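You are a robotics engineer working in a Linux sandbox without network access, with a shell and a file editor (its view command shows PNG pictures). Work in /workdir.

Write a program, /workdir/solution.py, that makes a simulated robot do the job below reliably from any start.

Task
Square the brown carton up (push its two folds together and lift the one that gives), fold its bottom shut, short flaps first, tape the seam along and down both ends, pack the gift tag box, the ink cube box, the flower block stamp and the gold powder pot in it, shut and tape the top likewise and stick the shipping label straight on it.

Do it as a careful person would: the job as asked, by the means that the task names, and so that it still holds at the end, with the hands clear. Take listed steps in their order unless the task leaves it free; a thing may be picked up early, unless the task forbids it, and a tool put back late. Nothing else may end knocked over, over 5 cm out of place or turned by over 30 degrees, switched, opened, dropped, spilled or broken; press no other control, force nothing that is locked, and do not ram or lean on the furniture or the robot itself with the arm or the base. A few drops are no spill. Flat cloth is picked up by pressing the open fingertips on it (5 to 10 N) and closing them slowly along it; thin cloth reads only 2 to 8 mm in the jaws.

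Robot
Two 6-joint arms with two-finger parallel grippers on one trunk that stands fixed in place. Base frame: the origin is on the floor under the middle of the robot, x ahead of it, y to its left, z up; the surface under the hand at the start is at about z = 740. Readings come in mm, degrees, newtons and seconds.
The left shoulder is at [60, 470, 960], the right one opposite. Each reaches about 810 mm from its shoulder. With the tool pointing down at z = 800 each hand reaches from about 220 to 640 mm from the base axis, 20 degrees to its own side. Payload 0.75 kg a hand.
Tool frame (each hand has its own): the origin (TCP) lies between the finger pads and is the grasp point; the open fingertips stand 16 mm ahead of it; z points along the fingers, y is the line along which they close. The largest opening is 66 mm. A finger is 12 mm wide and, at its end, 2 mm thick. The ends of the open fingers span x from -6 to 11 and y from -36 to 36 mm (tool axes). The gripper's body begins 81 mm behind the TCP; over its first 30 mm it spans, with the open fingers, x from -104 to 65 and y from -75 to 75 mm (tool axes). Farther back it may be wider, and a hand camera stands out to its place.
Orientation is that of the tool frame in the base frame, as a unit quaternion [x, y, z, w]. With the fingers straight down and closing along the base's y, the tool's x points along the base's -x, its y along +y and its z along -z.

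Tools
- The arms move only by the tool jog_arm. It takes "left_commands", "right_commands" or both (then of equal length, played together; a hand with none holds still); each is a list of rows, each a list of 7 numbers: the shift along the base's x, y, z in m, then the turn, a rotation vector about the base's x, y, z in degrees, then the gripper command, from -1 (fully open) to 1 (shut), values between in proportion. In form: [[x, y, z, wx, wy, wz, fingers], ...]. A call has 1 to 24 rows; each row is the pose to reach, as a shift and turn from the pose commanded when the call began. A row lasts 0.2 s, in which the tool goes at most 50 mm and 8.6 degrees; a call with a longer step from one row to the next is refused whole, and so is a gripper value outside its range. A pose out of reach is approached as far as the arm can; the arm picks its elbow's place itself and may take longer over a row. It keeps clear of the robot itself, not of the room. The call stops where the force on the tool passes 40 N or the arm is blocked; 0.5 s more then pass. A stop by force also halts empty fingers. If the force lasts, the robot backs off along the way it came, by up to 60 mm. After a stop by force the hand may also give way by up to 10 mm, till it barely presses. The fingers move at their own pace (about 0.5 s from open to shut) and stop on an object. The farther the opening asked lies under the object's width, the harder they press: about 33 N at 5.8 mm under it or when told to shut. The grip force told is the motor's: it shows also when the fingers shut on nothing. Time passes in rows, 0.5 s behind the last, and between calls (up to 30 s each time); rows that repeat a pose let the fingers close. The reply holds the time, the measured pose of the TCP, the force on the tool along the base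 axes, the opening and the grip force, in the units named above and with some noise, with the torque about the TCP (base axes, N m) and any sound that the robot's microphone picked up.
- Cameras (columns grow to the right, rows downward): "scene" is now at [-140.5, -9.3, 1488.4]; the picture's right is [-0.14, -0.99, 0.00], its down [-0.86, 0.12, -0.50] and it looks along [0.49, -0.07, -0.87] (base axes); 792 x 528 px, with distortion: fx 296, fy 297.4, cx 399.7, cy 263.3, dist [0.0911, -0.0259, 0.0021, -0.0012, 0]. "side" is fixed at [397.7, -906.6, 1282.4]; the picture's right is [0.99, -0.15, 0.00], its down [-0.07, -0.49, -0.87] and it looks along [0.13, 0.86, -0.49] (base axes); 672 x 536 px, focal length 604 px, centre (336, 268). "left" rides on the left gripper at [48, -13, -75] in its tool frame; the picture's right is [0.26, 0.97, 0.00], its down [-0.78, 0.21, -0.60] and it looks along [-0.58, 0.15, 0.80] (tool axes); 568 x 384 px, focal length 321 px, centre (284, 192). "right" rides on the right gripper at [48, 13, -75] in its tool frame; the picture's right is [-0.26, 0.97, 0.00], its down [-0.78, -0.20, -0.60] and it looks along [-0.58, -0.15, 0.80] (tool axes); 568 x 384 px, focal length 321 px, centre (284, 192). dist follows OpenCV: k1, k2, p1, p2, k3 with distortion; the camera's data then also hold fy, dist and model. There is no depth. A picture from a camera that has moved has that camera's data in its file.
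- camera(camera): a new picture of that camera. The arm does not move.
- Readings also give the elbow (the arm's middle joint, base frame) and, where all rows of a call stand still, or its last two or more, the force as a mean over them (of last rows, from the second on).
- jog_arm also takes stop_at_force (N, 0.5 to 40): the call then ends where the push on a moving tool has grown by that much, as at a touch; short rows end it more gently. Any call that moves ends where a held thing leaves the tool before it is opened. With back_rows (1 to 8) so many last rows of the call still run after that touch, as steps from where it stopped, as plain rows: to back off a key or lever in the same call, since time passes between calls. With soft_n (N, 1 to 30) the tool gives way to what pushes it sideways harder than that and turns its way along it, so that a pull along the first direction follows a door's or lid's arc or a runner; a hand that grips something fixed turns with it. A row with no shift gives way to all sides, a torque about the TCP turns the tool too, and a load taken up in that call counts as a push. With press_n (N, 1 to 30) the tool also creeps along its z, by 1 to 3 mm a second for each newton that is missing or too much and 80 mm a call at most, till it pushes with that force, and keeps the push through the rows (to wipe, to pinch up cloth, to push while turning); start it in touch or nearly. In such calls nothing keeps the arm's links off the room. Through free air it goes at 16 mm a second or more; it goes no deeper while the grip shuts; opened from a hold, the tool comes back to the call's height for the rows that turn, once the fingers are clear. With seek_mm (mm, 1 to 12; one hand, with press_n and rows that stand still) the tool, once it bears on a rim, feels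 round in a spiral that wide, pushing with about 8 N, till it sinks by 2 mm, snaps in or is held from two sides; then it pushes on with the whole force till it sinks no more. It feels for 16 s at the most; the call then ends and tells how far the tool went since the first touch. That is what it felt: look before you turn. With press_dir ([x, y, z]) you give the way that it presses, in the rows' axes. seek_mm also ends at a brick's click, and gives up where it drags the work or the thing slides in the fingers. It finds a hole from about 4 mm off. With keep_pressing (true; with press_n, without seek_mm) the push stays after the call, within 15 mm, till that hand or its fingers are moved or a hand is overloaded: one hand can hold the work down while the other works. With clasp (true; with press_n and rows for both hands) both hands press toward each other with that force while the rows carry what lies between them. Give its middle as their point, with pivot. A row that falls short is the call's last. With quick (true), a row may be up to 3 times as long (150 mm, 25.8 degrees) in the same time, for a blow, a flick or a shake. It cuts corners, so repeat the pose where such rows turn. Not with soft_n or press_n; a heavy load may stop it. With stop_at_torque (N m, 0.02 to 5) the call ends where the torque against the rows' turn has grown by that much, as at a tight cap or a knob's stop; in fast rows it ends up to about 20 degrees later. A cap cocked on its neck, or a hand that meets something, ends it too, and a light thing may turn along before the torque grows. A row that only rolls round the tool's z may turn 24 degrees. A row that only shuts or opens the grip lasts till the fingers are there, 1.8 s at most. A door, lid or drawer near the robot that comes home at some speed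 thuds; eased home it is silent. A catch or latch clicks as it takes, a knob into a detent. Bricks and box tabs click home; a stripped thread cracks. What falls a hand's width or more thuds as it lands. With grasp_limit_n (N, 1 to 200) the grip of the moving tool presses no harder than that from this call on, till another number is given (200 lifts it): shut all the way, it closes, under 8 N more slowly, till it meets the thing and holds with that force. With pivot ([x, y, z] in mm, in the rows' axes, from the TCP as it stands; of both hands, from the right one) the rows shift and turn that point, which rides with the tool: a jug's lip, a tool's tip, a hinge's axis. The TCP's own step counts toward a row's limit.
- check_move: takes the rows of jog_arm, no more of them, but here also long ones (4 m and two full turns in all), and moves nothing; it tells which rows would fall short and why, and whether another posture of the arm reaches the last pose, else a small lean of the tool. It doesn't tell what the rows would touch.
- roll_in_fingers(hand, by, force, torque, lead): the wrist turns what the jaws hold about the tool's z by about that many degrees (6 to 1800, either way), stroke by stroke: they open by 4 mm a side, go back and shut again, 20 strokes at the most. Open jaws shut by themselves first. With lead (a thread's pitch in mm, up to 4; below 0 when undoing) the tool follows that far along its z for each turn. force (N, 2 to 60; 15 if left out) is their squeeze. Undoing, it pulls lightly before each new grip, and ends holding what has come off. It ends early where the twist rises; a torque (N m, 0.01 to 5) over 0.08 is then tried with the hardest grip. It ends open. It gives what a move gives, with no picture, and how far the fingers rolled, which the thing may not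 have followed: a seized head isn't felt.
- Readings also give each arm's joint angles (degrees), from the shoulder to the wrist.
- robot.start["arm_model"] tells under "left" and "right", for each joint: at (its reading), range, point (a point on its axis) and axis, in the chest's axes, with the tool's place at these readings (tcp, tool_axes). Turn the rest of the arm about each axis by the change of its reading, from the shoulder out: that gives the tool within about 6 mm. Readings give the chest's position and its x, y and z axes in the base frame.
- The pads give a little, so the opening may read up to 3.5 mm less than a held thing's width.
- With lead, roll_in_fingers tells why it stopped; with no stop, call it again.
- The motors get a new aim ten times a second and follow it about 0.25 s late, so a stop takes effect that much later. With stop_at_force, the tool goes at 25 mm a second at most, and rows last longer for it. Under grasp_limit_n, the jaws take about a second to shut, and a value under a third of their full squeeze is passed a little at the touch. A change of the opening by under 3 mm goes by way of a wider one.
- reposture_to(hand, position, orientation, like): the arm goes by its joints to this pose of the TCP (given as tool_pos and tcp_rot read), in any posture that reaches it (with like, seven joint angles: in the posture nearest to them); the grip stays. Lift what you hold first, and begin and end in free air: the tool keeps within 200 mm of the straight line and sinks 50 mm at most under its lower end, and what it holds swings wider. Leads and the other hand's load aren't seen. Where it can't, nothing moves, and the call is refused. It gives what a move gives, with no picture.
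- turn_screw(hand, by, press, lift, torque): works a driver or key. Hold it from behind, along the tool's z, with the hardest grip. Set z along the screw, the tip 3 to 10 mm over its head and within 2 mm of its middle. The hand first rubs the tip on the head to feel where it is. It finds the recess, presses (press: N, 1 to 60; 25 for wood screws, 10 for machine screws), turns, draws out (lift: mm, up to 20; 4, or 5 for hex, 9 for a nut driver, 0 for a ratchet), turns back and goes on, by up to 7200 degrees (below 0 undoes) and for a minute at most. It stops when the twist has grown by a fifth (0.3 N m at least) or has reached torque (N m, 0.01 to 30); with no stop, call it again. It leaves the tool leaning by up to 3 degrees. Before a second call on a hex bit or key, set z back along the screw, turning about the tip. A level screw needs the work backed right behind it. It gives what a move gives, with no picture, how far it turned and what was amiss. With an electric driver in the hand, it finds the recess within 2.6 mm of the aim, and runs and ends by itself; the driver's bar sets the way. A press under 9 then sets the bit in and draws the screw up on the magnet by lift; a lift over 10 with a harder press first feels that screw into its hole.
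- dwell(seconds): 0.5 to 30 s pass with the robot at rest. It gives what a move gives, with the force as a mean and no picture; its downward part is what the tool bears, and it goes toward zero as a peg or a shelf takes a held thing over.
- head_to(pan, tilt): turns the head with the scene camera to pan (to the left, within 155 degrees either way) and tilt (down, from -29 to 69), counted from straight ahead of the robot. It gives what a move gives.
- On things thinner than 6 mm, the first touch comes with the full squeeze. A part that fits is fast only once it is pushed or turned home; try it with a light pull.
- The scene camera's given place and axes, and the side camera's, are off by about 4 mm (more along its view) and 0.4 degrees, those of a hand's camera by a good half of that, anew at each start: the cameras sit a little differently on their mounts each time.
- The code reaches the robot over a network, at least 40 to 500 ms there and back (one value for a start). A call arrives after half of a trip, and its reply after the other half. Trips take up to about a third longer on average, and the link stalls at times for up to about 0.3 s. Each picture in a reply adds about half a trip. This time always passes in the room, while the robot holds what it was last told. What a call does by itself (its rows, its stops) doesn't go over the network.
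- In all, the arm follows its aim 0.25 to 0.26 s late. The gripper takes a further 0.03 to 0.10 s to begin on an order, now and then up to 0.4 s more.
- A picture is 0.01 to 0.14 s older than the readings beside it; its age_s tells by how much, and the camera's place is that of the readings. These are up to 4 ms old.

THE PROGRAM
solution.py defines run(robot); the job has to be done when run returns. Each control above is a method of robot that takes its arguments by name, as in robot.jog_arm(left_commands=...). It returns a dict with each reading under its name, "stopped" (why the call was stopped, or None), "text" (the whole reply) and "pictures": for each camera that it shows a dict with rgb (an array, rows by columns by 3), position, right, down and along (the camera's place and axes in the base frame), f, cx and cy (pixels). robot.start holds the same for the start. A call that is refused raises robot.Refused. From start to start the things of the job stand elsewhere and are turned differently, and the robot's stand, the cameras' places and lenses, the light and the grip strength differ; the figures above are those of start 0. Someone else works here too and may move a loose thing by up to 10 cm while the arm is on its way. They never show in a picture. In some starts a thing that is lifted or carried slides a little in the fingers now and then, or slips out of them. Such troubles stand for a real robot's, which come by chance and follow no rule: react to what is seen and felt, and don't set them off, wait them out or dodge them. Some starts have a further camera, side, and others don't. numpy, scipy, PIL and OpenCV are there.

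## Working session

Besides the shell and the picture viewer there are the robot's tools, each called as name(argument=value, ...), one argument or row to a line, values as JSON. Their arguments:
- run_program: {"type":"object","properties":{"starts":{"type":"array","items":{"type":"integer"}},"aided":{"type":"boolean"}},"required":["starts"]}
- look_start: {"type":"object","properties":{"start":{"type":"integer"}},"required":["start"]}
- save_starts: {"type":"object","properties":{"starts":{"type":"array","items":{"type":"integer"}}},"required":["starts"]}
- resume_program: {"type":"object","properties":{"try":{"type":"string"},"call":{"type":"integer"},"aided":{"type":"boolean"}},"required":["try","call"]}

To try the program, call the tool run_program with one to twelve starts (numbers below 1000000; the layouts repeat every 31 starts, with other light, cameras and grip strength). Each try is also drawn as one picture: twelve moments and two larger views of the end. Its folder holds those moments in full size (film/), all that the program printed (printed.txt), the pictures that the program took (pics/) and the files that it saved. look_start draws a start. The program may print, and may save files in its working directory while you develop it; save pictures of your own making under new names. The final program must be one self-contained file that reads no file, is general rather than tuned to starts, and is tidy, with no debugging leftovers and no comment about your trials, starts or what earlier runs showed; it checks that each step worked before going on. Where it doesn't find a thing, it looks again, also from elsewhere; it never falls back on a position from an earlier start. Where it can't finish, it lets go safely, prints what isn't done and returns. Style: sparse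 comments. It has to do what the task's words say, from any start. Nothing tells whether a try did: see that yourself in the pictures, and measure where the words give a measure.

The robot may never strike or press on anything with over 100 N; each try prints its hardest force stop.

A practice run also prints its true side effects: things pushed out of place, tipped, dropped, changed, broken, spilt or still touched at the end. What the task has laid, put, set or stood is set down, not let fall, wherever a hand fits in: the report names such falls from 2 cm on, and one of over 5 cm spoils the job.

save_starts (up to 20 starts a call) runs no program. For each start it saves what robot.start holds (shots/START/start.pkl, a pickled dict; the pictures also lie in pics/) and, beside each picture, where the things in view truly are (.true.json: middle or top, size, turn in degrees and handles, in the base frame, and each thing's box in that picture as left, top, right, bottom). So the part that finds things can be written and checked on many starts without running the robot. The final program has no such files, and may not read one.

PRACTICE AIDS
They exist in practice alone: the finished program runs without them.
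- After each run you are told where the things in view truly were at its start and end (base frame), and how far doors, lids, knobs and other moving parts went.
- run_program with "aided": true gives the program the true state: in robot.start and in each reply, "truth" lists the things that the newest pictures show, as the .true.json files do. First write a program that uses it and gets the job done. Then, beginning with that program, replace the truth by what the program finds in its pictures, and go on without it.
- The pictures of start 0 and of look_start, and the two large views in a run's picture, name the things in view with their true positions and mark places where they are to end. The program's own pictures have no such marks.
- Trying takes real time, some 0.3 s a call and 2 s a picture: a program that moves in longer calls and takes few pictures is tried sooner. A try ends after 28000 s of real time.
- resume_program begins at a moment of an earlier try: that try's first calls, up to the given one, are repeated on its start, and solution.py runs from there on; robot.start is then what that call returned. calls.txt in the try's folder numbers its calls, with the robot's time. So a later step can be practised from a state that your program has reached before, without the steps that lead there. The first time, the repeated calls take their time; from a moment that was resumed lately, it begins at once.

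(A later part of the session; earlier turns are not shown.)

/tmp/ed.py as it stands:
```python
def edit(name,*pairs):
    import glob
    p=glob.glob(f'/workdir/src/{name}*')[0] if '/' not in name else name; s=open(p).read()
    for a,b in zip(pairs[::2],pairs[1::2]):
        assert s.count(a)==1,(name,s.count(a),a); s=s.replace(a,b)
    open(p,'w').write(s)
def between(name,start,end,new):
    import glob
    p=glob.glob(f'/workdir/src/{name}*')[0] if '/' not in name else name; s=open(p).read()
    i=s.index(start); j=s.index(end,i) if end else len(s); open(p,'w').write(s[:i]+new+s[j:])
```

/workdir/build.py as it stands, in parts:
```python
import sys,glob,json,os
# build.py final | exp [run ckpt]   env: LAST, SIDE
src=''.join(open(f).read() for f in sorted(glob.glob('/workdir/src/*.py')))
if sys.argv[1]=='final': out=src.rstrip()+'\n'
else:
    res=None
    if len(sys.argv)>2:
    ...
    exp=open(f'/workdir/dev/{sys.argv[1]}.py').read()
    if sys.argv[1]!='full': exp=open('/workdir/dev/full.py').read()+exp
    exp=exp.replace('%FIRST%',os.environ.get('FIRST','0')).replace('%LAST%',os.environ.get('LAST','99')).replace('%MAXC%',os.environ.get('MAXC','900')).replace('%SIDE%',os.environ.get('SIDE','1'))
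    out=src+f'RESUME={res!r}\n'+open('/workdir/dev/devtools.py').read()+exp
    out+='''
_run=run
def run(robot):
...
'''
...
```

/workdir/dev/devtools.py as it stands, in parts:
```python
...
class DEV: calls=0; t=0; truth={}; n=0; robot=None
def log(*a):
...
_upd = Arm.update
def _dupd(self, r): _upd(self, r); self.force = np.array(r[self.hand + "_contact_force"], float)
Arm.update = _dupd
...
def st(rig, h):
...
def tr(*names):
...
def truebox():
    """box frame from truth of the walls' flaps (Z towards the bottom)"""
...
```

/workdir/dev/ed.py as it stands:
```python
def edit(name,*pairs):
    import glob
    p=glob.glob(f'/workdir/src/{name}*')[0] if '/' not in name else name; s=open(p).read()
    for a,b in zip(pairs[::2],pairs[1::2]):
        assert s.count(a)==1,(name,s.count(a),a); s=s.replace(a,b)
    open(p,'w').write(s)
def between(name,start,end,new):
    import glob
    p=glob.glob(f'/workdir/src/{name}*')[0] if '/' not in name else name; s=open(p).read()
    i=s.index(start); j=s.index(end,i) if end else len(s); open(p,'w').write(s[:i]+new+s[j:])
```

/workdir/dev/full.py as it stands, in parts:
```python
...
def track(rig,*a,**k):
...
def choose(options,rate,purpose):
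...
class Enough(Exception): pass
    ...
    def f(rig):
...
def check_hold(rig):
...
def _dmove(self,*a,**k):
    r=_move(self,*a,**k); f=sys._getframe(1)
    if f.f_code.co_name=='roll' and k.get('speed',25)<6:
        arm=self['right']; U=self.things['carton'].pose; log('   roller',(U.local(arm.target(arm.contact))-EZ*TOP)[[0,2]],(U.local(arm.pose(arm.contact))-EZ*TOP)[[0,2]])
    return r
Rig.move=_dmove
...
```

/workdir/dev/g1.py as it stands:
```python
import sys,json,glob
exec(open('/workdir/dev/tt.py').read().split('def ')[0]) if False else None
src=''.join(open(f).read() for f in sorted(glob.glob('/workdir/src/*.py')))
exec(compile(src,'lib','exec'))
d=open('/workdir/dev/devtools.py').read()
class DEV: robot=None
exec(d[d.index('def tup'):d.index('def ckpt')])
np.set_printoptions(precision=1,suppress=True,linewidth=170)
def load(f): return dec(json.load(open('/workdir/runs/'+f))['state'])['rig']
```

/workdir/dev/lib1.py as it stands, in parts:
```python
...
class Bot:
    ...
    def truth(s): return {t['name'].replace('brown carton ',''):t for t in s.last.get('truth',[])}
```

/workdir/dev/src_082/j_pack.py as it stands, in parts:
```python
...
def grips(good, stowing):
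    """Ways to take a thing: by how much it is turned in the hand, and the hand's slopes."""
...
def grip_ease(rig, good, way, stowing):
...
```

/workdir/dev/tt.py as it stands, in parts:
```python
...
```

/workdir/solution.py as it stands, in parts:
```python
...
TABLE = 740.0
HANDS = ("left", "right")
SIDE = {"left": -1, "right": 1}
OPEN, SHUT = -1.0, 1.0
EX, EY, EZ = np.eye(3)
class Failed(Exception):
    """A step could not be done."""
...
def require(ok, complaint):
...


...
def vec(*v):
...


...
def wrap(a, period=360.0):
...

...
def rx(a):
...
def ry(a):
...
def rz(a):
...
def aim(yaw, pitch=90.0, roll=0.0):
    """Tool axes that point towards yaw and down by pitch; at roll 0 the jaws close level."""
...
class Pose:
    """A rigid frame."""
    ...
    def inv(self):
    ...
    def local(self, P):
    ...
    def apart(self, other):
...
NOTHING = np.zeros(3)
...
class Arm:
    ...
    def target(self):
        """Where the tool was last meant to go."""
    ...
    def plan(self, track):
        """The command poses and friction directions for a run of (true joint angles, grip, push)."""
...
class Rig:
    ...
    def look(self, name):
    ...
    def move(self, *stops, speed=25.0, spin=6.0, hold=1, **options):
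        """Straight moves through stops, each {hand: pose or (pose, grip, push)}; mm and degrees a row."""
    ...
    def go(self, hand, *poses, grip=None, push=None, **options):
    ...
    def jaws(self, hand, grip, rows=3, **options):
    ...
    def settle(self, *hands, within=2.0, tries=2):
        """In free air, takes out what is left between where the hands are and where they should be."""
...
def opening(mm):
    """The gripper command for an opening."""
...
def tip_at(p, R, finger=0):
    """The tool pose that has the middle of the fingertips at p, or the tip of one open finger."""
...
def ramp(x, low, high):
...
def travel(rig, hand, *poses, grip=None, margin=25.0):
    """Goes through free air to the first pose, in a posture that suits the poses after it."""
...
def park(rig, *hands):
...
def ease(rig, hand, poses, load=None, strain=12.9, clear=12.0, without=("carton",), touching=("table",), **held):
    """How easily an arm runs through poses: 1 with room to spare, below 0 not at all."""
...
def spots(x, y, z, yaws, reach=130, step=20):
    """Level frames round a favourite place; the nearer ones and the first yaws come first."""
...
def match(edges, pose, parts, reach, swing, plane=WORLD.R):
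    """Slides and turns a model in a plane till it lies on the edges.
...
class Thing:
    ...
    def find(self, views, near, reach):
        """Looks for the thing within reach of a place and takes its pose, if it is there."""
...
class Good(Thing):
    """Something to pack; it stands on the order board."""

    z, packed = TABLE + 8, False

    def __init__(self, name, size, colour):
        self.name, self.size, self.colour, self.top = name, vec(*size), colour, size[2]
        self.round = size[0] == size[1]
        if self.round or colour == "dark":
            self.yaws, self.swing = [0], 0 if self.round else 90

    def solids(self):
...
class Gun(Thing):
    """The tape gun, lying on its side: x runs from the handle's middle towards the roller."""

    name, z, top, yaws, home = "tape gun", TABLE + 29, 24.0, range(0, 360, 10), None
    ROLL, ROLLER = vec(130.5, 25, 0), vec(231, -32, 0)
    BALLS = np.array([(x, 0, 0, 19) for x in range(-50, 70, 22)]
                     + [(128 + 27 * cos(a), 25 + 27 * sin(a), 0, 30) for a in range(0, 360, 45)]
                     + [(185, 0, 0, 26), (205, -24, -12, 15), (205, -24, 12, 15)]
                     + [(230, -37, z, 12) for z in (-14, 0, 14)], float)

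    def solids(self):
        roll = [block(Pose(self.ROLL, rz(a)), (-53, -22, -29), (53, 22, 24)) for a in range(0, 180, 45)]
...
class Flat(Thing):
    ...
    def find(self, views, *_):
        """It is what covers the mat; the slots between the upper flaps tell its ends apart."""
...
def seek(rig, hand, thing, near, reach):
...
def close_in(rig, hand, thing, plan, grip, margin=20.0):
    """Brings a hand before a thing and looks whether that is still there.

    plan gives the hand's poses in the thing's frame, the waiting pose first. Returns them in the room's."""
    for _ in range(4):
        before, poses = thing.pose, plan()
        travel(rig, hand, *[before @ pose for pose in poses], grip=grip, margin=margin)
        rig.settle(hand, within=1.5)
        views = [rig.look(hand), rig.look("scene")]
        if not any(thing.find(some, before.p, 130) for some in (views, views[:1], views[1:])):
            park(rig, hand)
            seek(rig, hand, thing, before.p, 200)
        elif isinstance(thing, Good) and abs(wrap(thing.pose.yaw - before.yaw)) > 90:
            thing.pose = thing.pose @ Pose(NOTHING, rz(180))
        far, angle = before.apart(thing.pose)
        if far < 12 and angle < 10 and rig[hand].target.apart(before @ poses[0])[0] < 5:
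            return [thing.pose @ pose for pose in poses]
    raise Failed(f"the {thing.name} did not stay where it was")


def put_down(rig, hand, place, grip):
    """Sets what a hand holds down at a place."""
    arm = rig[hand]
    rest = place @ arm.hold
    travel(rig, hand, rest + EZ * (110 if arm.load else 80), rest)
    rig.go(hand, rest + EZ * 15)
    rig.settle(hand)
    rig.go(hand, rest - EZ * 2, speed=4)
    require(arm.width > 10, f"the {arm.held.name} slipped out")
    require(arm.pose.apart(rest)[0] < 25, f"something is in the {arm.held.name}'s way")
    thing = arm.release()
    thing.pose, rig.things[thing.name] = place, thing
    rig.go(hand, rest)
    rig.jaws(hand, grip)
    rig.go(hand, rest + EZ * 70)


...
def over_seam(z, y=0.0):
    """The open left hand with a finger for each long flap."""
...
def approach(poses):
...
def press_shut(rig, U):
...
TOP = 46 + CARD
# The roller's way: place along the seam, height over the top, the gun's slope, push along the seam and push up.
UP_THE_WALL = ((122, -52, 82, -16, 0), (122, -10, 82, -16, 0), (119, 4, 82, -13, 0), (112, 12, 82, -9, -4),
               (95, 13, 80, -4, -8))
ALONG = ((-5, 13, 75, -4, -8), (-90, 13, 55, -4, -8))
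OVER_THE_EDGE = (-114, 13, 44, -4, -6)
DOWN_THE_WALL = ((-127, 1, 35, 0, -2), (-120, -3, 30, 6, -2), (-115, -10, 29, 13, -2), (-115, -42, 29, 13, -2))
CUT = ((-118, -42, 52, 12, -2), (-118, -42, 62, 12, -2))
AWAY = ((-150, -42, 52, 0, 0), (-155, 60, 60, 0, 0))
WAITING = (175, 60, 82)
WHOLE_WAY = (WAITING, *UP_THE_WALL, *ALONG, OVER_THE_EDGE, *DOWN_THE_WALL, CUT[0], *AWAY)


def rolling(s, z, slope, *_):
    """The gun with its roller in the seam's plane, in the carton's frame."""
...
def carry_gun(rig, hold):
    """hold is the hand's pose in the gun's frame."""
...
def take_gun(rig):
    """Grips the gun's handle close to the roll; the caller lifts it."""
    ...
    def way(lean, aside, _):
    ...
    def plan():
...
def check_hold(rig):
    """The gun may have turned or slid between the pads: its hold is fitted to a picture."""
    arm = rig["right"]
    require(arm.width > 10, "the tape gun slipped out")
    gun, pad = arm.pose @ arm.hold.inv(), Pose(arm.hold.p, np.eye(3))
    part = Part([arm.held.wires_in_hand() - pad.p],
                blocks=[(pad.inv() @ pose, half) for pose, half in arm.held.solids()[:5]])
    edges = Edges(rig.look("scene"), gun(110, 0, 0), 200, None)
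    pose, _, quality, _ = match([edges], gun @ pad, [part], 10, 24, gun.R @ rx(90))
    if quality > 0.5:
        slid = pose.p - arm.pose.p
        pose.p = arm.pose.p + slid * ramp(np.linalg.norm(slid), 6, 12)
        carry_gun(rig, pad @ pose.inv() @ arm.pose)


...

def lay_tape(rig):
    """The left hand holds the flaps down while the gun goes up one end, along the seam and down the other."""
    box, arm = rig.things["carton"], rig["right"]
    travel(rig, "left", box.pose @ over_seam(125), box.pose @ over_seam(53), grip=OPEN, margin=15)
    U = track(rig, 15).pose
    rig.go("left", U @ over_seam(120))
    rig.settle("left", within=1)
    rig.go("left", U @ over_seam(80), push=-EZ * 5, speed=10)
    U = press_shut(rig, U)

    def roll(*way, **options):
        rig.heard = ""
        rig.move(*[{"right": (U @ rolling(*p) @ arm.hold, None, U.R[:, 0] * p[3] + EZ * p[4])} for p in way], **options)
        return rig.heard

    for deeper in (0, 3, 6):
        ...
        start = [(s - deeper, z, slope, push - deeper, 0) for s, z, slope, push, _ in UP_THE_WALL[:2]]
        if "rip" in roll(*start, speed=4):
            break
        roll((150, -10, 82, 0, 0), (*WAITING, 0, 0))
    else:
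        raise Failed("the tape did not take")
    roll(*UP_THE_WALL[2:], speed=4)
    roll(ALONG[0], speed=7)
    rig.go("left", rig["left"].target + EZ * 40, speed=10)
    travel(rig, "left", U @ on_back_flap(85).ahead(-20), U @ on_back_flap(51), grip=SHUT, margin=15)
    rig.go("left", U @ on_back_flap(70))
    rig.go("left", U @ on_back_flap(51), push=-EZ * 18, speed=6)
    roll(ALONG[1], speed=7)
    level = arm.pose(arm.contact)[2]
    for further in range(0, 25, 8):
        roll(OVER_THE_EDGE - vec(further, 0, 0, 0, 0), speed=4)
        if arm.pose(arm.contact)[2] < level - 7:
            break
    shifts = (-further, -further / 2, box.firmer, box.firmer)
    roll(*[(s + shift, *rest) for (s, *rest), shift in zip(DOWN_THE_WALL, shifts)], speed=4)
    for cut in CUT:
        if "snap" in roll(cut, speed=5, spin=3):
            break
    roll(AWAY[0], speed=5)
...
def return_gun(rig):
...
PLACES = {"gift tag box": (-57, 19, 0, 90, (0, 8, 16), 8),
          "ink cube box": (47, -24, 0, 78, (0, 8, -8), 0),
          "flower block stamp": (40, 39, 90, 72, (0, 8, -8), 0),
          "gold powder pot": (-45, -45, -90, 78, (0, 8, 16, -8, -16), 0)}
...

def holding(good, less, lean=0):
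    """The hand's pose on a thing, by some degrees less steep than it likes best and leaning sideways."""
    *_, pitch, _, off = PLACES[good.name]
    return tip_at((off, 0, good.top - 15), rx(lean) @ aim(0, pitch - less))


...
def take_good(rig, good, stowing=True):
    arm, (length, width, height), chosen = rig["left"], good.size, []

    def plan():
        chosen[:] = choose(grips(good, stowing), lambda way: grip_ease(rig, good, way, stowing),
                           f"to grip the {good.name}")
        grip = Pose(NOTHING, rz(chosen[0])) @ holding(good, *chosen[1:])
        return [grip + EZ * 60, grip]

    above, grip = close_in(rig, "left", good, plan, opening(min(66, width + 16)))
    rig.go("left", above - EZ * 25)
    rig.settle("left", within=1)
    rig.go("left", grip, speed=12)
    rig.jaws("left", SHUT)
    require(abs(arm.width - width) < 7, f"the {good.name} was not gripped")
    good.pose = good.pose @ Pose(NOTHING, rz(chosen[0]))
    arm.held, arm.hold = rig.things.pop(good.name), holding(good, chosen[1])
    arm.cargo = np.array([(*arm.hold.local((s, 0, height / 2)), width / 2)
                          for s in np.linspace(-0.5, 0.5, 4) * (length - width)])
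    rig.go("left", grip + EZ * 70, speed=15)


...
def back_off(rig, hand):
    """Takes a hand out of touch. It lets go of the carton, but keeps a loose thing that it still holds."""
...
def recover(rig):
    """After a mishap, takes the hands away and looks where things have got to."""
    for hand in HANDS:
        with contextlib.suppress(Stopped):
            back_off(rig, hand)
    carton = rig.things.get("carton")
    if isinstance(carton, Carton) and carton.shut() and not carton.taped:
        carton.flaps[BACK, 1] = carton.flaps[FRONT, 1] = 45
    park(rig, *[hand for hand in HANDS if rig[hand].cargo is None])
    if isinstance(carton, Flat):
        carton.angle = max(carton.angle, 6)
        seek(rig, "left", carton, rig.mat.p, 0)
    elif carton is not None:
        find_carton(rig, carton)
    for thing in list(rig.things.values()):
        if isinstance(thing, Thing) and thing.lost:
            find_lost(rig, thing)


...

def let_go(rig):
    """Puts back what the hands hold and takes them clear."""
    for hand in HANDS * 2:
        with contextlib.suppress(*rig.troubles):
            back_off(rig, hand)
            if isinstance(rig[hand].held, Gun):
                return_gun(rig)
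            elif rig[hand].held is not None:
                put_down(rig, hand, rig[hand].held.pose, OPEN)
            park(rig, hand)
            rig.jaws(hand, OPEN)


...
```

View /tmp/f2.png

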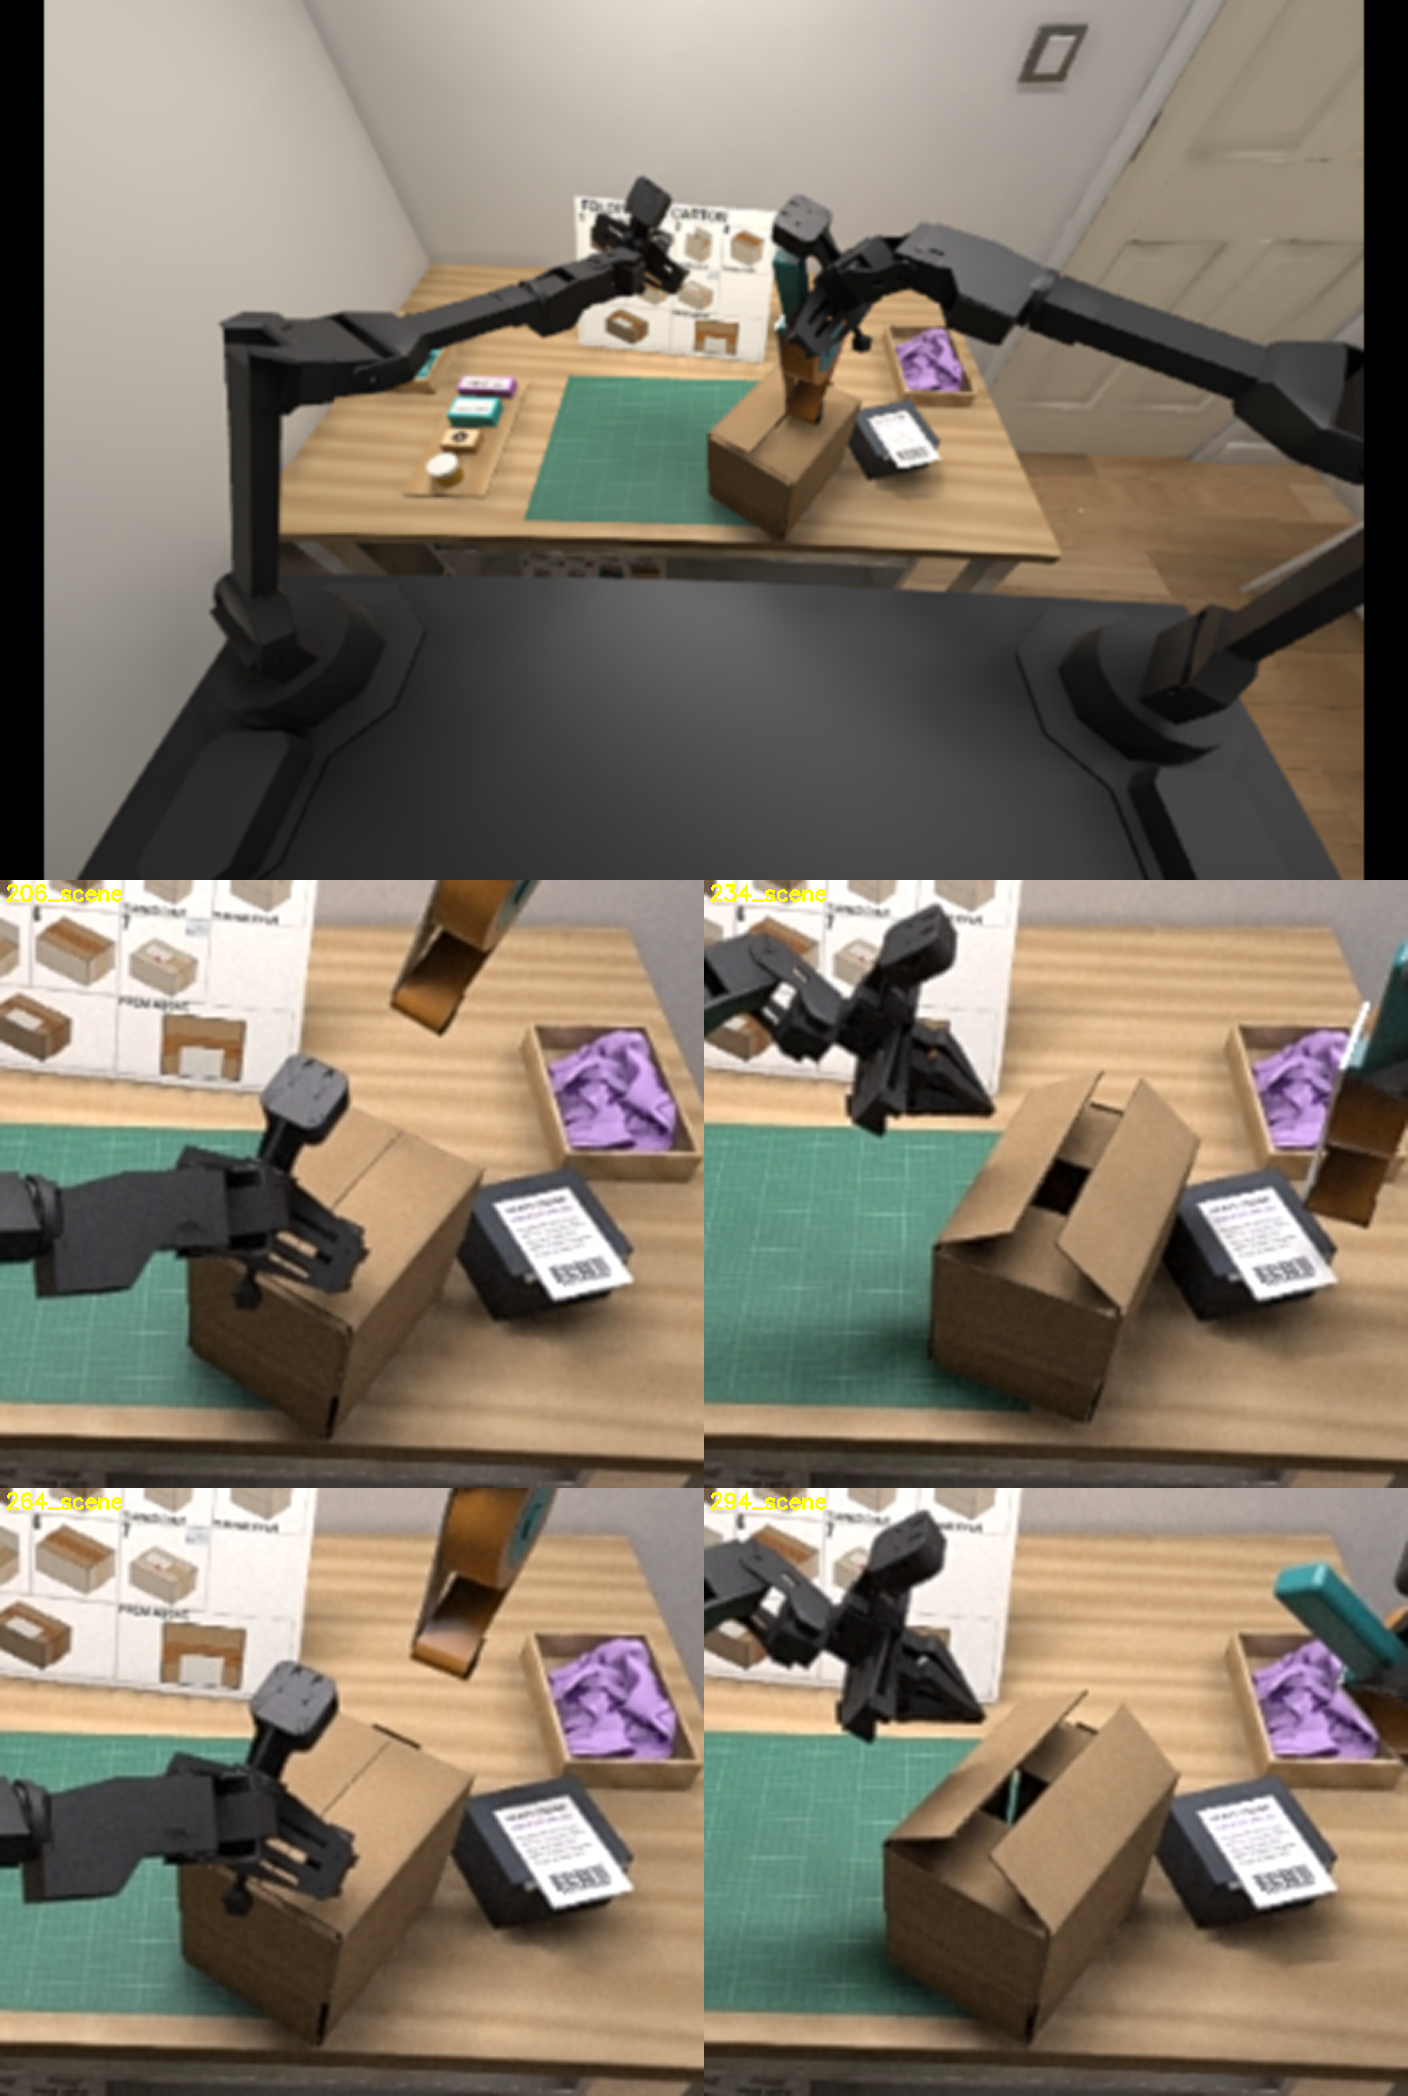

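```bash
cd /workdir; sed -n '1,95p' src/k_label.py; grep -n "firmer" src/*.py; grep -n "def match" -A32 src/d_match.py
```

```text
# ---------------------------------------------------------------- the label

LABEL_PLACE = Pose((0, -24, TOP), rz(180))
LAYING = ((-18, 100, 20), (-18, 68, 20), (-20, 55, 20), (-30, 40, 22), (-38, 20, 26), (-42, 4, 30))


def peeling(yaw, pitch):
    """The right hand's poses in the label's frame: before its free end, on it, and drawing it off."""
    grip = tip_at((-42, 0, -1), aim(yaw, pitch, 90))
    shifts = (rz(yaw) @ EX * -32, NOTHING, (-8, 0, 12), (-25, 0, 35), (-40, 0, 70), (-45, 0, 115))
    return [grip + shift for shift in shifts]


def laying(yaw, s, z, tilt):
    """The right hand with the label's end at s and z in the frame of the label's place."""
    return tip_at((s, 0, z), ry(tilt) @ aim(yaw, 0, 90))


def dab(s, z):
    return tip_at((s, 0, z), aim(180, 55))


def label_pinch(rig):
    label = rig.things["shipping label"]
    options = ([(yaw, pitch) for pitch in (20, 27, 34) for yaw in (0, -15, 15, -30, 30)]
               + [(-45, 27), (-45, 34), (-60, 27), (-60, 34), (45, 27), (0, 45)])
    return choose(options, lambda pinch: [ease(rig, "right", [label.pose @ pose for pose in peeling(*pinch)], clear=8,
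                                               touching=(label.name,), width=22)], "to take the label")


def bring_to_labelling(rig):
    yaw, _ = label_pinch(rig)

    def rate(U):
        place = U @ LABEL_PLACE
        yield ease(rig, "right", [place @ laying(yaw, *p) for p in LAYING + ((-120, 50, 30),)], clear=4, width=12)
        yield ease(rig, "left", [place @ dab(100, 80), place @ dab(35, 0), place @ dab(-50, 0)])

    shift(rig, spots(430, 10, ON_END, (-80, -70, -90), 100), rate)


def peel_label(rig):
    label, arm = rig.things["shipping label"], rig["right"]
    way = close_in(rig, "right", label, lambda: peeling(*label_pinch(rig)), opening(22), 10)
    label.pinch = heading(label.pose.R.T @ way[1].R[:, 2])
    rig.go("right", way[0])
    rig.settle("right", within=1)
    rig.go("right", way[1], speed=8)
    rig.jaws("right", SHUT)
    rig.go("right", *way[2:], speed=10)
    hand = laying(label.pinch, -42, 0, 0)
    arm.cargo = np.array([(*hand.local((x, y, 0)), 14) for x in (-30, -5, 20, 45) for y in (-26, 0, 26)])
    travel(rig, "right", *[rig.things["carton"].pose @ LABEL_PLACE @ laying(label.pinch, *p) for p in LAYING])
    if label.refine([rig.look("scene")], label.pose, 10, 5)[1] > 0.35:
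        arm.release()
        raise Failed("the label stayed on its feeder")


def press_label(rig, place, *spots_along):
    for s in spots_along:
        rig.go("left", place @ dab(s, 16), speed=12)
        rig.go("left", place @ dab(s, 1), push=-EZ * 10, speed=8)
        rig.go("left", place @ dab(s, 16), speed=8)


def stick_label(rig):
    """The right hand lowers the label's far end on to the carton, and the left presses it on from there."""
    box, label, arm = rig.things["carton"], rig.things["shipping label"], rig["right"]
    place = box.pose @ LABEL_PLACE
    travel(rig, "left", place @ dab(100, 80), place @ dab(0, 0), grip=opening(40))
    place = track(rig).pose @ LABEL_PLACE
    if arm.cargo is not None:
        travel(rig, "right", *[place @ laying(label.pinch, *p) for p in LAYING])
        rig.settle("right", within=1)
        rig.go("right", *[place @ laying(label.pinch, *p) for p in LAYING[1:]], speed=6)
        arm.release()
    rig.go("left", place @ dab(35, 25))
    press_label(rig, place, 35)
    if arm.grip == SHUT:
        rig.go("left", place @ dab(5, 16), speed=12)
        rig.go("left", place @ dab(5, 1), push=-EZ * 10, speed=8)
        rig.go("right", place @ laying(label.pinch, -40, 8, 30), grip=opening(12), hold=3)
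        rig.go("right", place @ laying(label.pinch, -75, 8, 30), speed=4)
        rig.go("right", place @ laying(label.pinch, -120, 50, 30))
        rig.go("left", place @ dab(5, 16), speed=8)
    press_label(rig, place, -25, -47)
    rig.go("left", place @ dab(60, 110))
    park(rig, *HANDS)
    place = track(rig).pose @ LABEL_PLACE
    found, quality = label.refine([rig.look("scene")], place, 25, 15)
    require(quality > 0.4 and found.apart(place)[1] < 8, "the label does not lie straight on the carton")


src/e_carton.py:15:    locked, taped, site, firmer, expected = False, False, None, 0, ()
src/i_tape.py:151:    shifts = (-further, -further / 2, box.firmer, box.firmer)
src/i_tape.py:189:    box.taped, box.firmer = seam.sum() > 16, 0 if end.all() else box.firmer + 4
97:def match(edges, pose, parts, reach, swing, plane=WORLD.R):
98-    """Slides and turns a model in a plane till it lies on the edges.
99-
100-    Returns its pose, each part's shape, the share of the wires in sight that are matched, and their number."""
101-    step, start = max(reach / 10, 2.5), pose
102-    radius = max(np.linalg.norm(part.shapes, axis=-1).max() for part in parts) * 0.7
103-    while True:
104-        tolerance = 1.2 * step + 2.2
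105-        offsets = np.arange(-(reach // step), reach // step + 1) * step
106-        shifts = np.array([(x, y) for x in offsets for y in offsets if np.hypot(x, y) <= reach * 1.15], np.float32)
107-        turn_step = np.degrees(step / radius) * 1.2
108-        best = None
109-        seen = [[part.weights * ~hidden(part.shapes[:, :, 0], pose.local(e.view.pose.p), part.blocks)
110-                 for part in parts] for e in edges]
111-        for angle in np.arange(-(swing // turn_step), swing // turn_step + 1) * turn_step:
112-            trial = Pose(pose.p, plane @ rz(angle) @ plane.T @ pose.R)
113-            total = -np.linalg.norm(shifts + (pose.p - start.p) @ plane[:, :2], axis=1) * 0.01
114-            choices = []
115-            for i, part in enumerate(parts):
116-                hits, count = np.zeros((2, len(shifts), len(part.shapes)))
117-                for e, weights in zip(edges, seen):
118-                    which = np.nonzero(weights[i])
119-                    miss = e.misses(trial(part.shapes[which]), shifts, plane)
120-                    spread = (np.eye(len(part.shapes))[which[0]] * weights[i][which][:, None]).astype(np.float32)
121-                    near = np.fmax(1 - (miss / tolerance) ** 2, 0)
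122-                    hits += np.maximum(near[..., 0], near[..., 1] * 0.6) @ spread
123-                    count += (miss[..., 0] >= 0) @ spread
124-                score = hits - 0.3 * count - part.costs
125-                total = total + score.max(1)
126-                choices.append((score.argmax(1), hits, count))
127-            k = total.argmax()
128-            if best is None or total[k] > best[0]:
129-                best = (total[k], trial + plane[:, :2] @ shifts[k], [c[k] for c, _, _ in choices],
```

```bash
cd /workdir/dev && cat > e_tmp.py <<'E'
from ed import *
edit('i_',
'''UP_THE_WALL = ((122, -52, 82, -16, 0), (122, -10, 82, -16, 0), (119, 4, 82, -13, 0), (112, 12, 82, -9, -4),
               (95, 13, 80, -4, -8))
''','''UP_THE_WALL = ((122, -52, 82, -16, 0), (122, -10, 82, -16, 0))
ONTO_THE_TOP = ((119, 4, 82, -13, 0), (112, 12, 82, -9, -4), (95, 13, 80, -4, -8))
''',
'''(WAITING, *UP_THE_WALL, *ALONG, OVER_THE_EDGE, *DOWN_THE_WALL, CUT[0], *AWAY)
''','''(WAITING, *UP_THE_WALL, *ONTO_THE_TOP, *ALONG, OVER_THE_EDGE, *DOWN_THE_WALL, CUT[0], *AWAY)
DEEPER, LOWER = vec(-1, 0, 0, -1, 0), vec(0, -1, 0, 0, -0.7)
''',
'''    pose, _, quality, _ = match([edges], gun @ pad, [part], 10, 24, gun.R @ rx(90))
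    if quality > 0.5:
        slid = pose.p - arm.pose.p
        pose.p = arm.pose.p + slid * ramp(np.linalg.norm(slid), 6, 12)
        carry_gun(rig, pad @ pose.inv() @ arm.pose)
''','''    for turned in (0, -40, 40):
        pose, _, quality, _ = match([edges], gun @ pad @ Pose(NOTHING, ry(turned)), [part], 10, 24, gun.R @ rx(90))
        if quality > (0.6 if turned else 0.5):
            slid = pose.p - arm.pose.p
            pose.p = arm.pose.p + slid * ramp(np.linalg.norm(slid), 6, 12)
            return carry_gun(rig, pad @ pose.inv() @ arm.pose)
''')
between('i_','def lay_tape','    rig.go("left", rig["left"].target + EZ * 40, speed=10)','''def start_tape(rig, roll):
    """Rolls up the far end and along half of the seam, anew whenever the tape is not heard to unwind all the way."""
    arm, deeper, other_heights = rig["right"], 0, [4, -4, 8, 0]

    def unwinds(sounds):
        return sounds.rfind("rip") > sounds.rfind("snap")

    for _ in range(5):
        check_hold(rig)
        roll((150, 20, 82, 0, 0), (145, -52, 82, 0, 0))
        rig.settle("right")
        roll((125, -52, 82, 0, 0), speed=4)
        if unwinds(roll(*(UP_THE_WALL + DEEPER * deeper), speed=4)):
            if "snap" not in roll(*(ONTO_THE_TOP + LOWER * arm.held.lower), speed=4):
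                sounds = roll(ALONG[0] + LOWER * arm.held.lower, speed=7)
                if "rip" in sounds and "snap" not in sounds:
                    return
            other_heights = [h for h in other_heights if h != arm.held.lower] or [0]
            arm.held.lower = other_heights[0]
            rig.go("right", arm.target + EZ * 45, speed=8)
        else:
            deeper = min(deeper + 3, 6)
            roll((150, -10, 82, 0, 0))
        roll((*WAITING, 0, 0))
    raise Failed("the tape did not take")


def lay_tape(rig):
    """The left hand holds the flaps down while the gun goes up one end, along the seam and down the other."""
    box, arm = rig.things["carton"], rig["right"]
    travel(rig, "left", box.pose @ over_seam(125), box.pose @ over_seam(53), grip=OPEN, margin=15)
    U = track(rig, 15).pose
    rig.go("left", U @ over_seam(120))
    rig.settle("left", within=1)
    rig.go("left", U @ over_seam(80), push=-EZ * 5, speed=10)
    U = press_shut(rig, U)

    def roll(*way, **options):
        rig.heard = ""
        rig.move(*[{"right": (U @ rolling(*p) @ arm.hold, None, U.R[:, 0] * p[3] + EZ * p[4])} for p in way], **options)
        return rig.heard

    start_tape(rig, roll)
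    lower = LOWER * max(arm.held.lower, 0) / 2
''')
edit('i_','roll(ALONG[1], speed=7)','roll(ALONG[1] + lower, speed=7)',
 'roll(OVER_THE_EDGE - vec(further, 0, 0, 0, 0), speed=4)','roll(OVER_THE_EDGE + lower - vec(further, 0, 0, 0, 0), speed=4)',
'''    box, arm = rig.things["carton"], rig["right"]
    if arm.held is None:
        take_gun(rig)
''','''    box, arm = rig.things["carton"], rig["right"]
    if arm.held is not None and arm.hold.apart(Pose(NOTHING, ry(-40) @ aim(180)))[1] > 32:
        return_gun(rig)
    if arm.held is None:
        take_gun(rig)
''')
edit('f_','name, z, top, yaws, home = "tape gun", TABLE + 29, 24.0, range(0, 360, 10), None',
 'name, z, top, yaws, home, lower = "tape gun", TABLE + 29, 24.0, range(0, 360, 10), None, 0',
 'z, packed = TABLE + 8, False','z, packed, deeper = TABLE + 8, False, 0')
between('f_','    for _ in range(4):\n        before, poses = thing.pose','def put_down','''    def approach():
        poses = plan()
        travel(rig, hand, *[thing.pose @ pose for pose in poses], grip=grip, margin=margin)
        rig.settle(hand, within=1.5)
        return poses

    for _ in range(3):
        before, poses = thing.pose, approach()
        views = [rig.look(hand), rig.look("scene")]
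        if not any(thing.find(some, before.p, 130) for some in (views, views[:1], views[1:])):
            park(rig, hand)
            seek(rig, hand, thing, before.p, 200)
        elif isinstance(thing, Good) and abs(wrap(thing.pose.yaw - before.yaw)) > 90:
            thing.pose = thing.pose @ Pose(NOTHING, rz(180))
        far, angle = before.apart(thing.pose)
        if far < 12 and angle < 10 and rig[hand].target.apart(before @ poses[0])[0] < 5:
            return [thing.pose @ pose for pose in poses]
    # The near pictures keep disagreeing, so one without the arm in it decides.
    park(rig, hand)
    seek(rig, hand, thing, thing.pose.p, 200)
    return [thing.pose @ pose for pose in approach()]


''')
edit('j_',
'''def holding(good, less, lean=0):
    """The hand's pose on a thing, by some degrees less steep than it likes best and leaning sideways."""
    *_, pitch, _, off = PLACES[good.name]
    return tip_at((off, 0, good.top - 15), rx(lean) @ aim(0, pitch - less))
''','''def holding(good, less, lean=0, upright=False):
    """The hand's pose on a thing, by some degrees less steep than it likes best and leaning sideways.

    A leaning hand goes deeper for its higher finger's sake; once it is shut, the thing is upright in it."""
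    *_, pitch, _, off = PLACES[good.name]
    depth = 15 + min(abs(lean), 8) / 2 + good.deeper
    return tip_at((off, 0, good.top - depth), rx(0 if upright else lean) @ aim(0, pitch - less))
''',
'''    rig.go("left", grip, speed=12)
    rig.jaws("left", SHUT)
    require(abs(arm.width - width) < 7, f"the {good.name} was not gripped")
''','''    rig.go("left", grip, speed=12)
    rig.settle("left", within=3)
    require(arm.pose.p[2] - grip.p[2] < 10 + good.deeper, f"a finger came down on top of the {good.name}")
    rig.jaws("left", SHUT)
    if abs(arm.width - width) > 7:
        good.deeper = 5
        raise Failed(f"the {good.name} was not gripped")
''',
'holding(good, chosen[1])\n','holding(good, *chosen[1:], upright=True)\n')
edit('z_',
'''    park(rig, *[hand for hand in HANDS if rig[hand].cargo is None])
''','''    park(rig, *[hand for hand in HANDS if rig[hand].cargo is None])
    if isinstance(rig["right"].held, Gun):
        check_hold(rig)
''',
'''def let_go(rig):
    """Puts back what the hands hold and takes them clear."""
    for hand in HANDS * 2:
        with contextlib.suppress(*rig.troubles):
            back_off(rig, hand)
            if isinstance(rig[hand].held, Gun):
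                return_gun(rig)
''','''def free_place(rig, hand):
    """Somewhere on the table to set down what a hand holds."""
    arm = rig[hand]
    return choose(spots(430, -SIDE[hand] * 200, arm.held.z, (0, 45, -45, 90, -90), 240, 60),
                  lambda place: [ease(rig, hand, [place @ arm.hold + EZ * z for z in (110, 0)], arm.load, 15, 5, ())],
                  f"to set the {arm.held.name} down")


def let_go(rig):
    """Puts what the hands hold back, or else anywhere free, and takes them clear."""
    for anywhere, hand in itertools.product((False, True), HANDS):
        with contextlib.suppress(*rig.troubles):
            back_off(rig, hand)
            if anywhere and rig[hand].held is not None:
                put_down(rig, hand, free_place(rig, hand), opening(rig[hand].width + 16))
            elif isinstance(rig[hand].held, Gun):
                return_gun(rig)
''')
edit('/workdir/dev/full.py',
'''    if f.f_code.co_name=='roll' and k.get('speed',25)<6:
        arm=self['right']; U=self.things['carton'].pose; log('   roller',(U.local(arm.target(arm.contact))-EZ*TOP)[[0,2]],(U.local(arm.pose(arm.contact))-EZ*TOP)[[0,2]])
''','''    if f.f_code.co_name=='roll' and k.get('speed',25)<8:
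        arm=self['right']; U=self.things['carton'].pose; more=''
        if DEV.truth and sys._getframe(2).f_code.co_name=='start_tape':
            h=self.heard; self.look('scene'); self.heard=h; T=DEV.truth.get('teal tape gun'); G=arm.pose@arm.hold.inv()
            if T: more=f"gunerr {U.R.T@(np.array(T['centre'])-G(93.5,17.5,0))} tilt {T['tilt']} {np.degrees(np.arccos(G.R[2,2])):.0f} yaw {T['yaw']}"
            try: more+=f' boxerr {U.R.T@(truebox().p-U.p)}'
            except Exception: pass
            more+=f' F {U.R.T@arm.force} '+tr('flap')[:0]
        log('   roller',(U.local(arm.target(arm.contact))-EZ*TOP)[[0,2]],(U.local(arm.pose(arm.contact))-EZ*TOP),more)
    if f.f_code.co_name=='jaws' and sys._getframe(2).f_code.co_name in('take_good','take_gun'):
        h='left' if sys._getframe(2).f_code.co_name=='take_good' else 'right'; log('   gripped',st(self,h),DEV.ff.get(h))
''')
edit('/workdir/dev/devtools.py',
'''def _dupd(self, r): _upd(self, r);''','''DEV.ff={}
def _dupd(self, r): _upd(self, r); DEV.ff[self.hand]=r.get(self.hand+'_finger_force');''')
E
python3 e_tmp.py; cd ..; python3 build.py final; python3 dev/lint.py; awk 'length>120' solution.py; sed -n '/^def start_tape/,/^def lay_tape/p' solution.py | head -5; grep -n "def ramp" -A3 solution.py
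```

```text
once: ['__call__', '__sub__', '__add__', '__matmul__', '__getitem__']
undefined: set()
attrs never read: set()
def start_tape(rig, roll):
    """Rolls up the far end and along half of the seam, anew whenever the tape is not heard to unwind all the way."""
    arm, deeper, other_heights = rig["right"], 0, [4, -4, 8, 0]

    def unwinds(sounds):
450:def ramp(x, low, high):
451-    return np.clip((x - low) / (high - low), 0, 1)
452-
453-
```

```bash
cd /workdir; cat > /tmp/t.py <<'E'
exec(open('/workdir/dev/g1.py').read())
import time
rig=load('080_start220/ck_t485.json'); t=time.time()
print(rig['right'].held and rig['right'].held.name)
p=free_place(rig,'right'); print(p.p,p.yaw,time.time()-t)
print(rig['right'].hold.apart(Pose(NOTHING, ry(-40) @ aim(180))))
print(UP_THE_WALL+DEEPER*3, ONTO_THE_TOP+LOWER*4, ALONG[0]+LOWER*4)
for r in ('080_start213','080_start214','080_start218'):
    rig=load(r+'/ck_7.json')
    for n in PLACES:
        g=rig.things[n]
        for d in (0,5):
            g.deeper=d
            w=choose(grips(g,False),lambda w: grip_ease(rig,g,w,False),'x'); print(r,n,d,g.pose.p[:2],w,round(min(grip_ease(rig,g,w,False)),2), round(max(min(grip_ease(rig,g,w,True)) for w in grips(g,True)[:35]),2))
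E
python3 /tmp/t.py; MAXC=900 SIDE=0 python3 build.py full
```

```text
None
Traceback (most recent call last):
  File "/tmp/t.py", line 5, in <module>
    p=free_place(rig,'right'); print(p.p,p.yaw,time.time()-t)
  File "lib", line 2650, in free_place
AttributeError: 'NoneType' object has no attribute 'z'
```

```bash
cd /workdir; sed -i "s#080_start220/ck_t485.json#080_start220/ck_10.json#" /tmp/t.py; python3 /tmp/t.py
```

```text
tape gun
[ 610. -320.  769.] 0.0 0.5165195465087891
(np.float64(57.98395953877096), np.float64(7.6357812602829815))
[[119. -52.  82. -19.   0.]
 [119. -10.  82. -19.   0.]] [[119.    0.   82.  -13.   -2.8]
 [112.    8.   82.   -9.   -6.8]
 [ 95.    9.   80.   -4.  -10.8]] [ -5.    9.   75.   -4.  -10.8]
080_start213 gift tag box 0 [577.4 454.9] (180, 0, 0) 1.2 1.2
080_start213 gift tag box 5 [577.4 454.9] (180, 0, 0) 1.2 1.2
080_start213 ink cube box 0 [645.4 454.4] (0, -16, 0) 0.58 0.58
080_start213 ink cube box 5 [645.4 454.4] (0, -16, 0) 0.54 0.54
080_start213 flower block stamp 0 [499.5 447.4] (0, 0, 0) 1.12 1.2
080_start213 flower block stamp 5 [499.5 447.4] (180, 0, 0) 1.2 1.2
080_start213 gold powder pot 0 [426.9 443.9] (np.float64(-2.0696619012622293), 0, 0) 1.2 1.2
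080_start213 gold powder pot 5 [426.9 443.9] (np.float64(-2.0696619012622293), 0, 0) 1.2 1.2
080_start214 gift tag box 0 [386.1 525.1] (0, 0, 0) 1.2 1.2
080_start214 gift tag box 5 [386.1 525.1] (0, 0, 0) 1.2 1.2
080_start214 ink cube box 0 [371.1 587.6] (0, 0, -8) 0.88 0.88
080_start214 ink cube box 5 [371.1 587.6] (0, 0, -8) 0.88 0.88
080_start214 flower block stamp 0 [399.1 445.6] (0, 0, 0) 1.04 0.92
080_start214 flower block stamp 5 [399.1 445.6] (0, 16, 0) 1.04 0.82
080_start214 gold powder pot 0 [416.1 375.2] (np.float64(-22.881256948931615), 0, 0) 1.2 1.2
080_start214 gold powder pot 5 [416.1 375.2] (np.float64(-22.881256948931615), 0, 0) 1.2 1.2
080_start218 gift tag box 0 [416.9 389.3] (0, 0, 0) 1.2 1.2
080_start218 gift tag box 5 [416.9 389.3] (0, 0, 0) 1.2 1.2
080_start218 ink cube box 0 [418.9 457.3] (0, 0, 0) 1.2 1.2
080_start218 ink cube box 5 [418.9 457.3] (0, 0, 0) 1.2 1.2
080_start218 flower block stamp 0 [412.3 313.2] (0, 0, 0) 1.2 1.05
080_start218 flower block stamp 5 [412.3 313.2] (0, 0, 0) 1.08 1.02
080_start218 gold powder pot 0 [408.  239.8] (np.float64(-25.5230579517261), 0, 0) 1.2 1.2
080_start218 gold powder pot 5 [408.  239.8] (np.float64(-25.5230579517261), 0, 0) 1.2 1.2
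```

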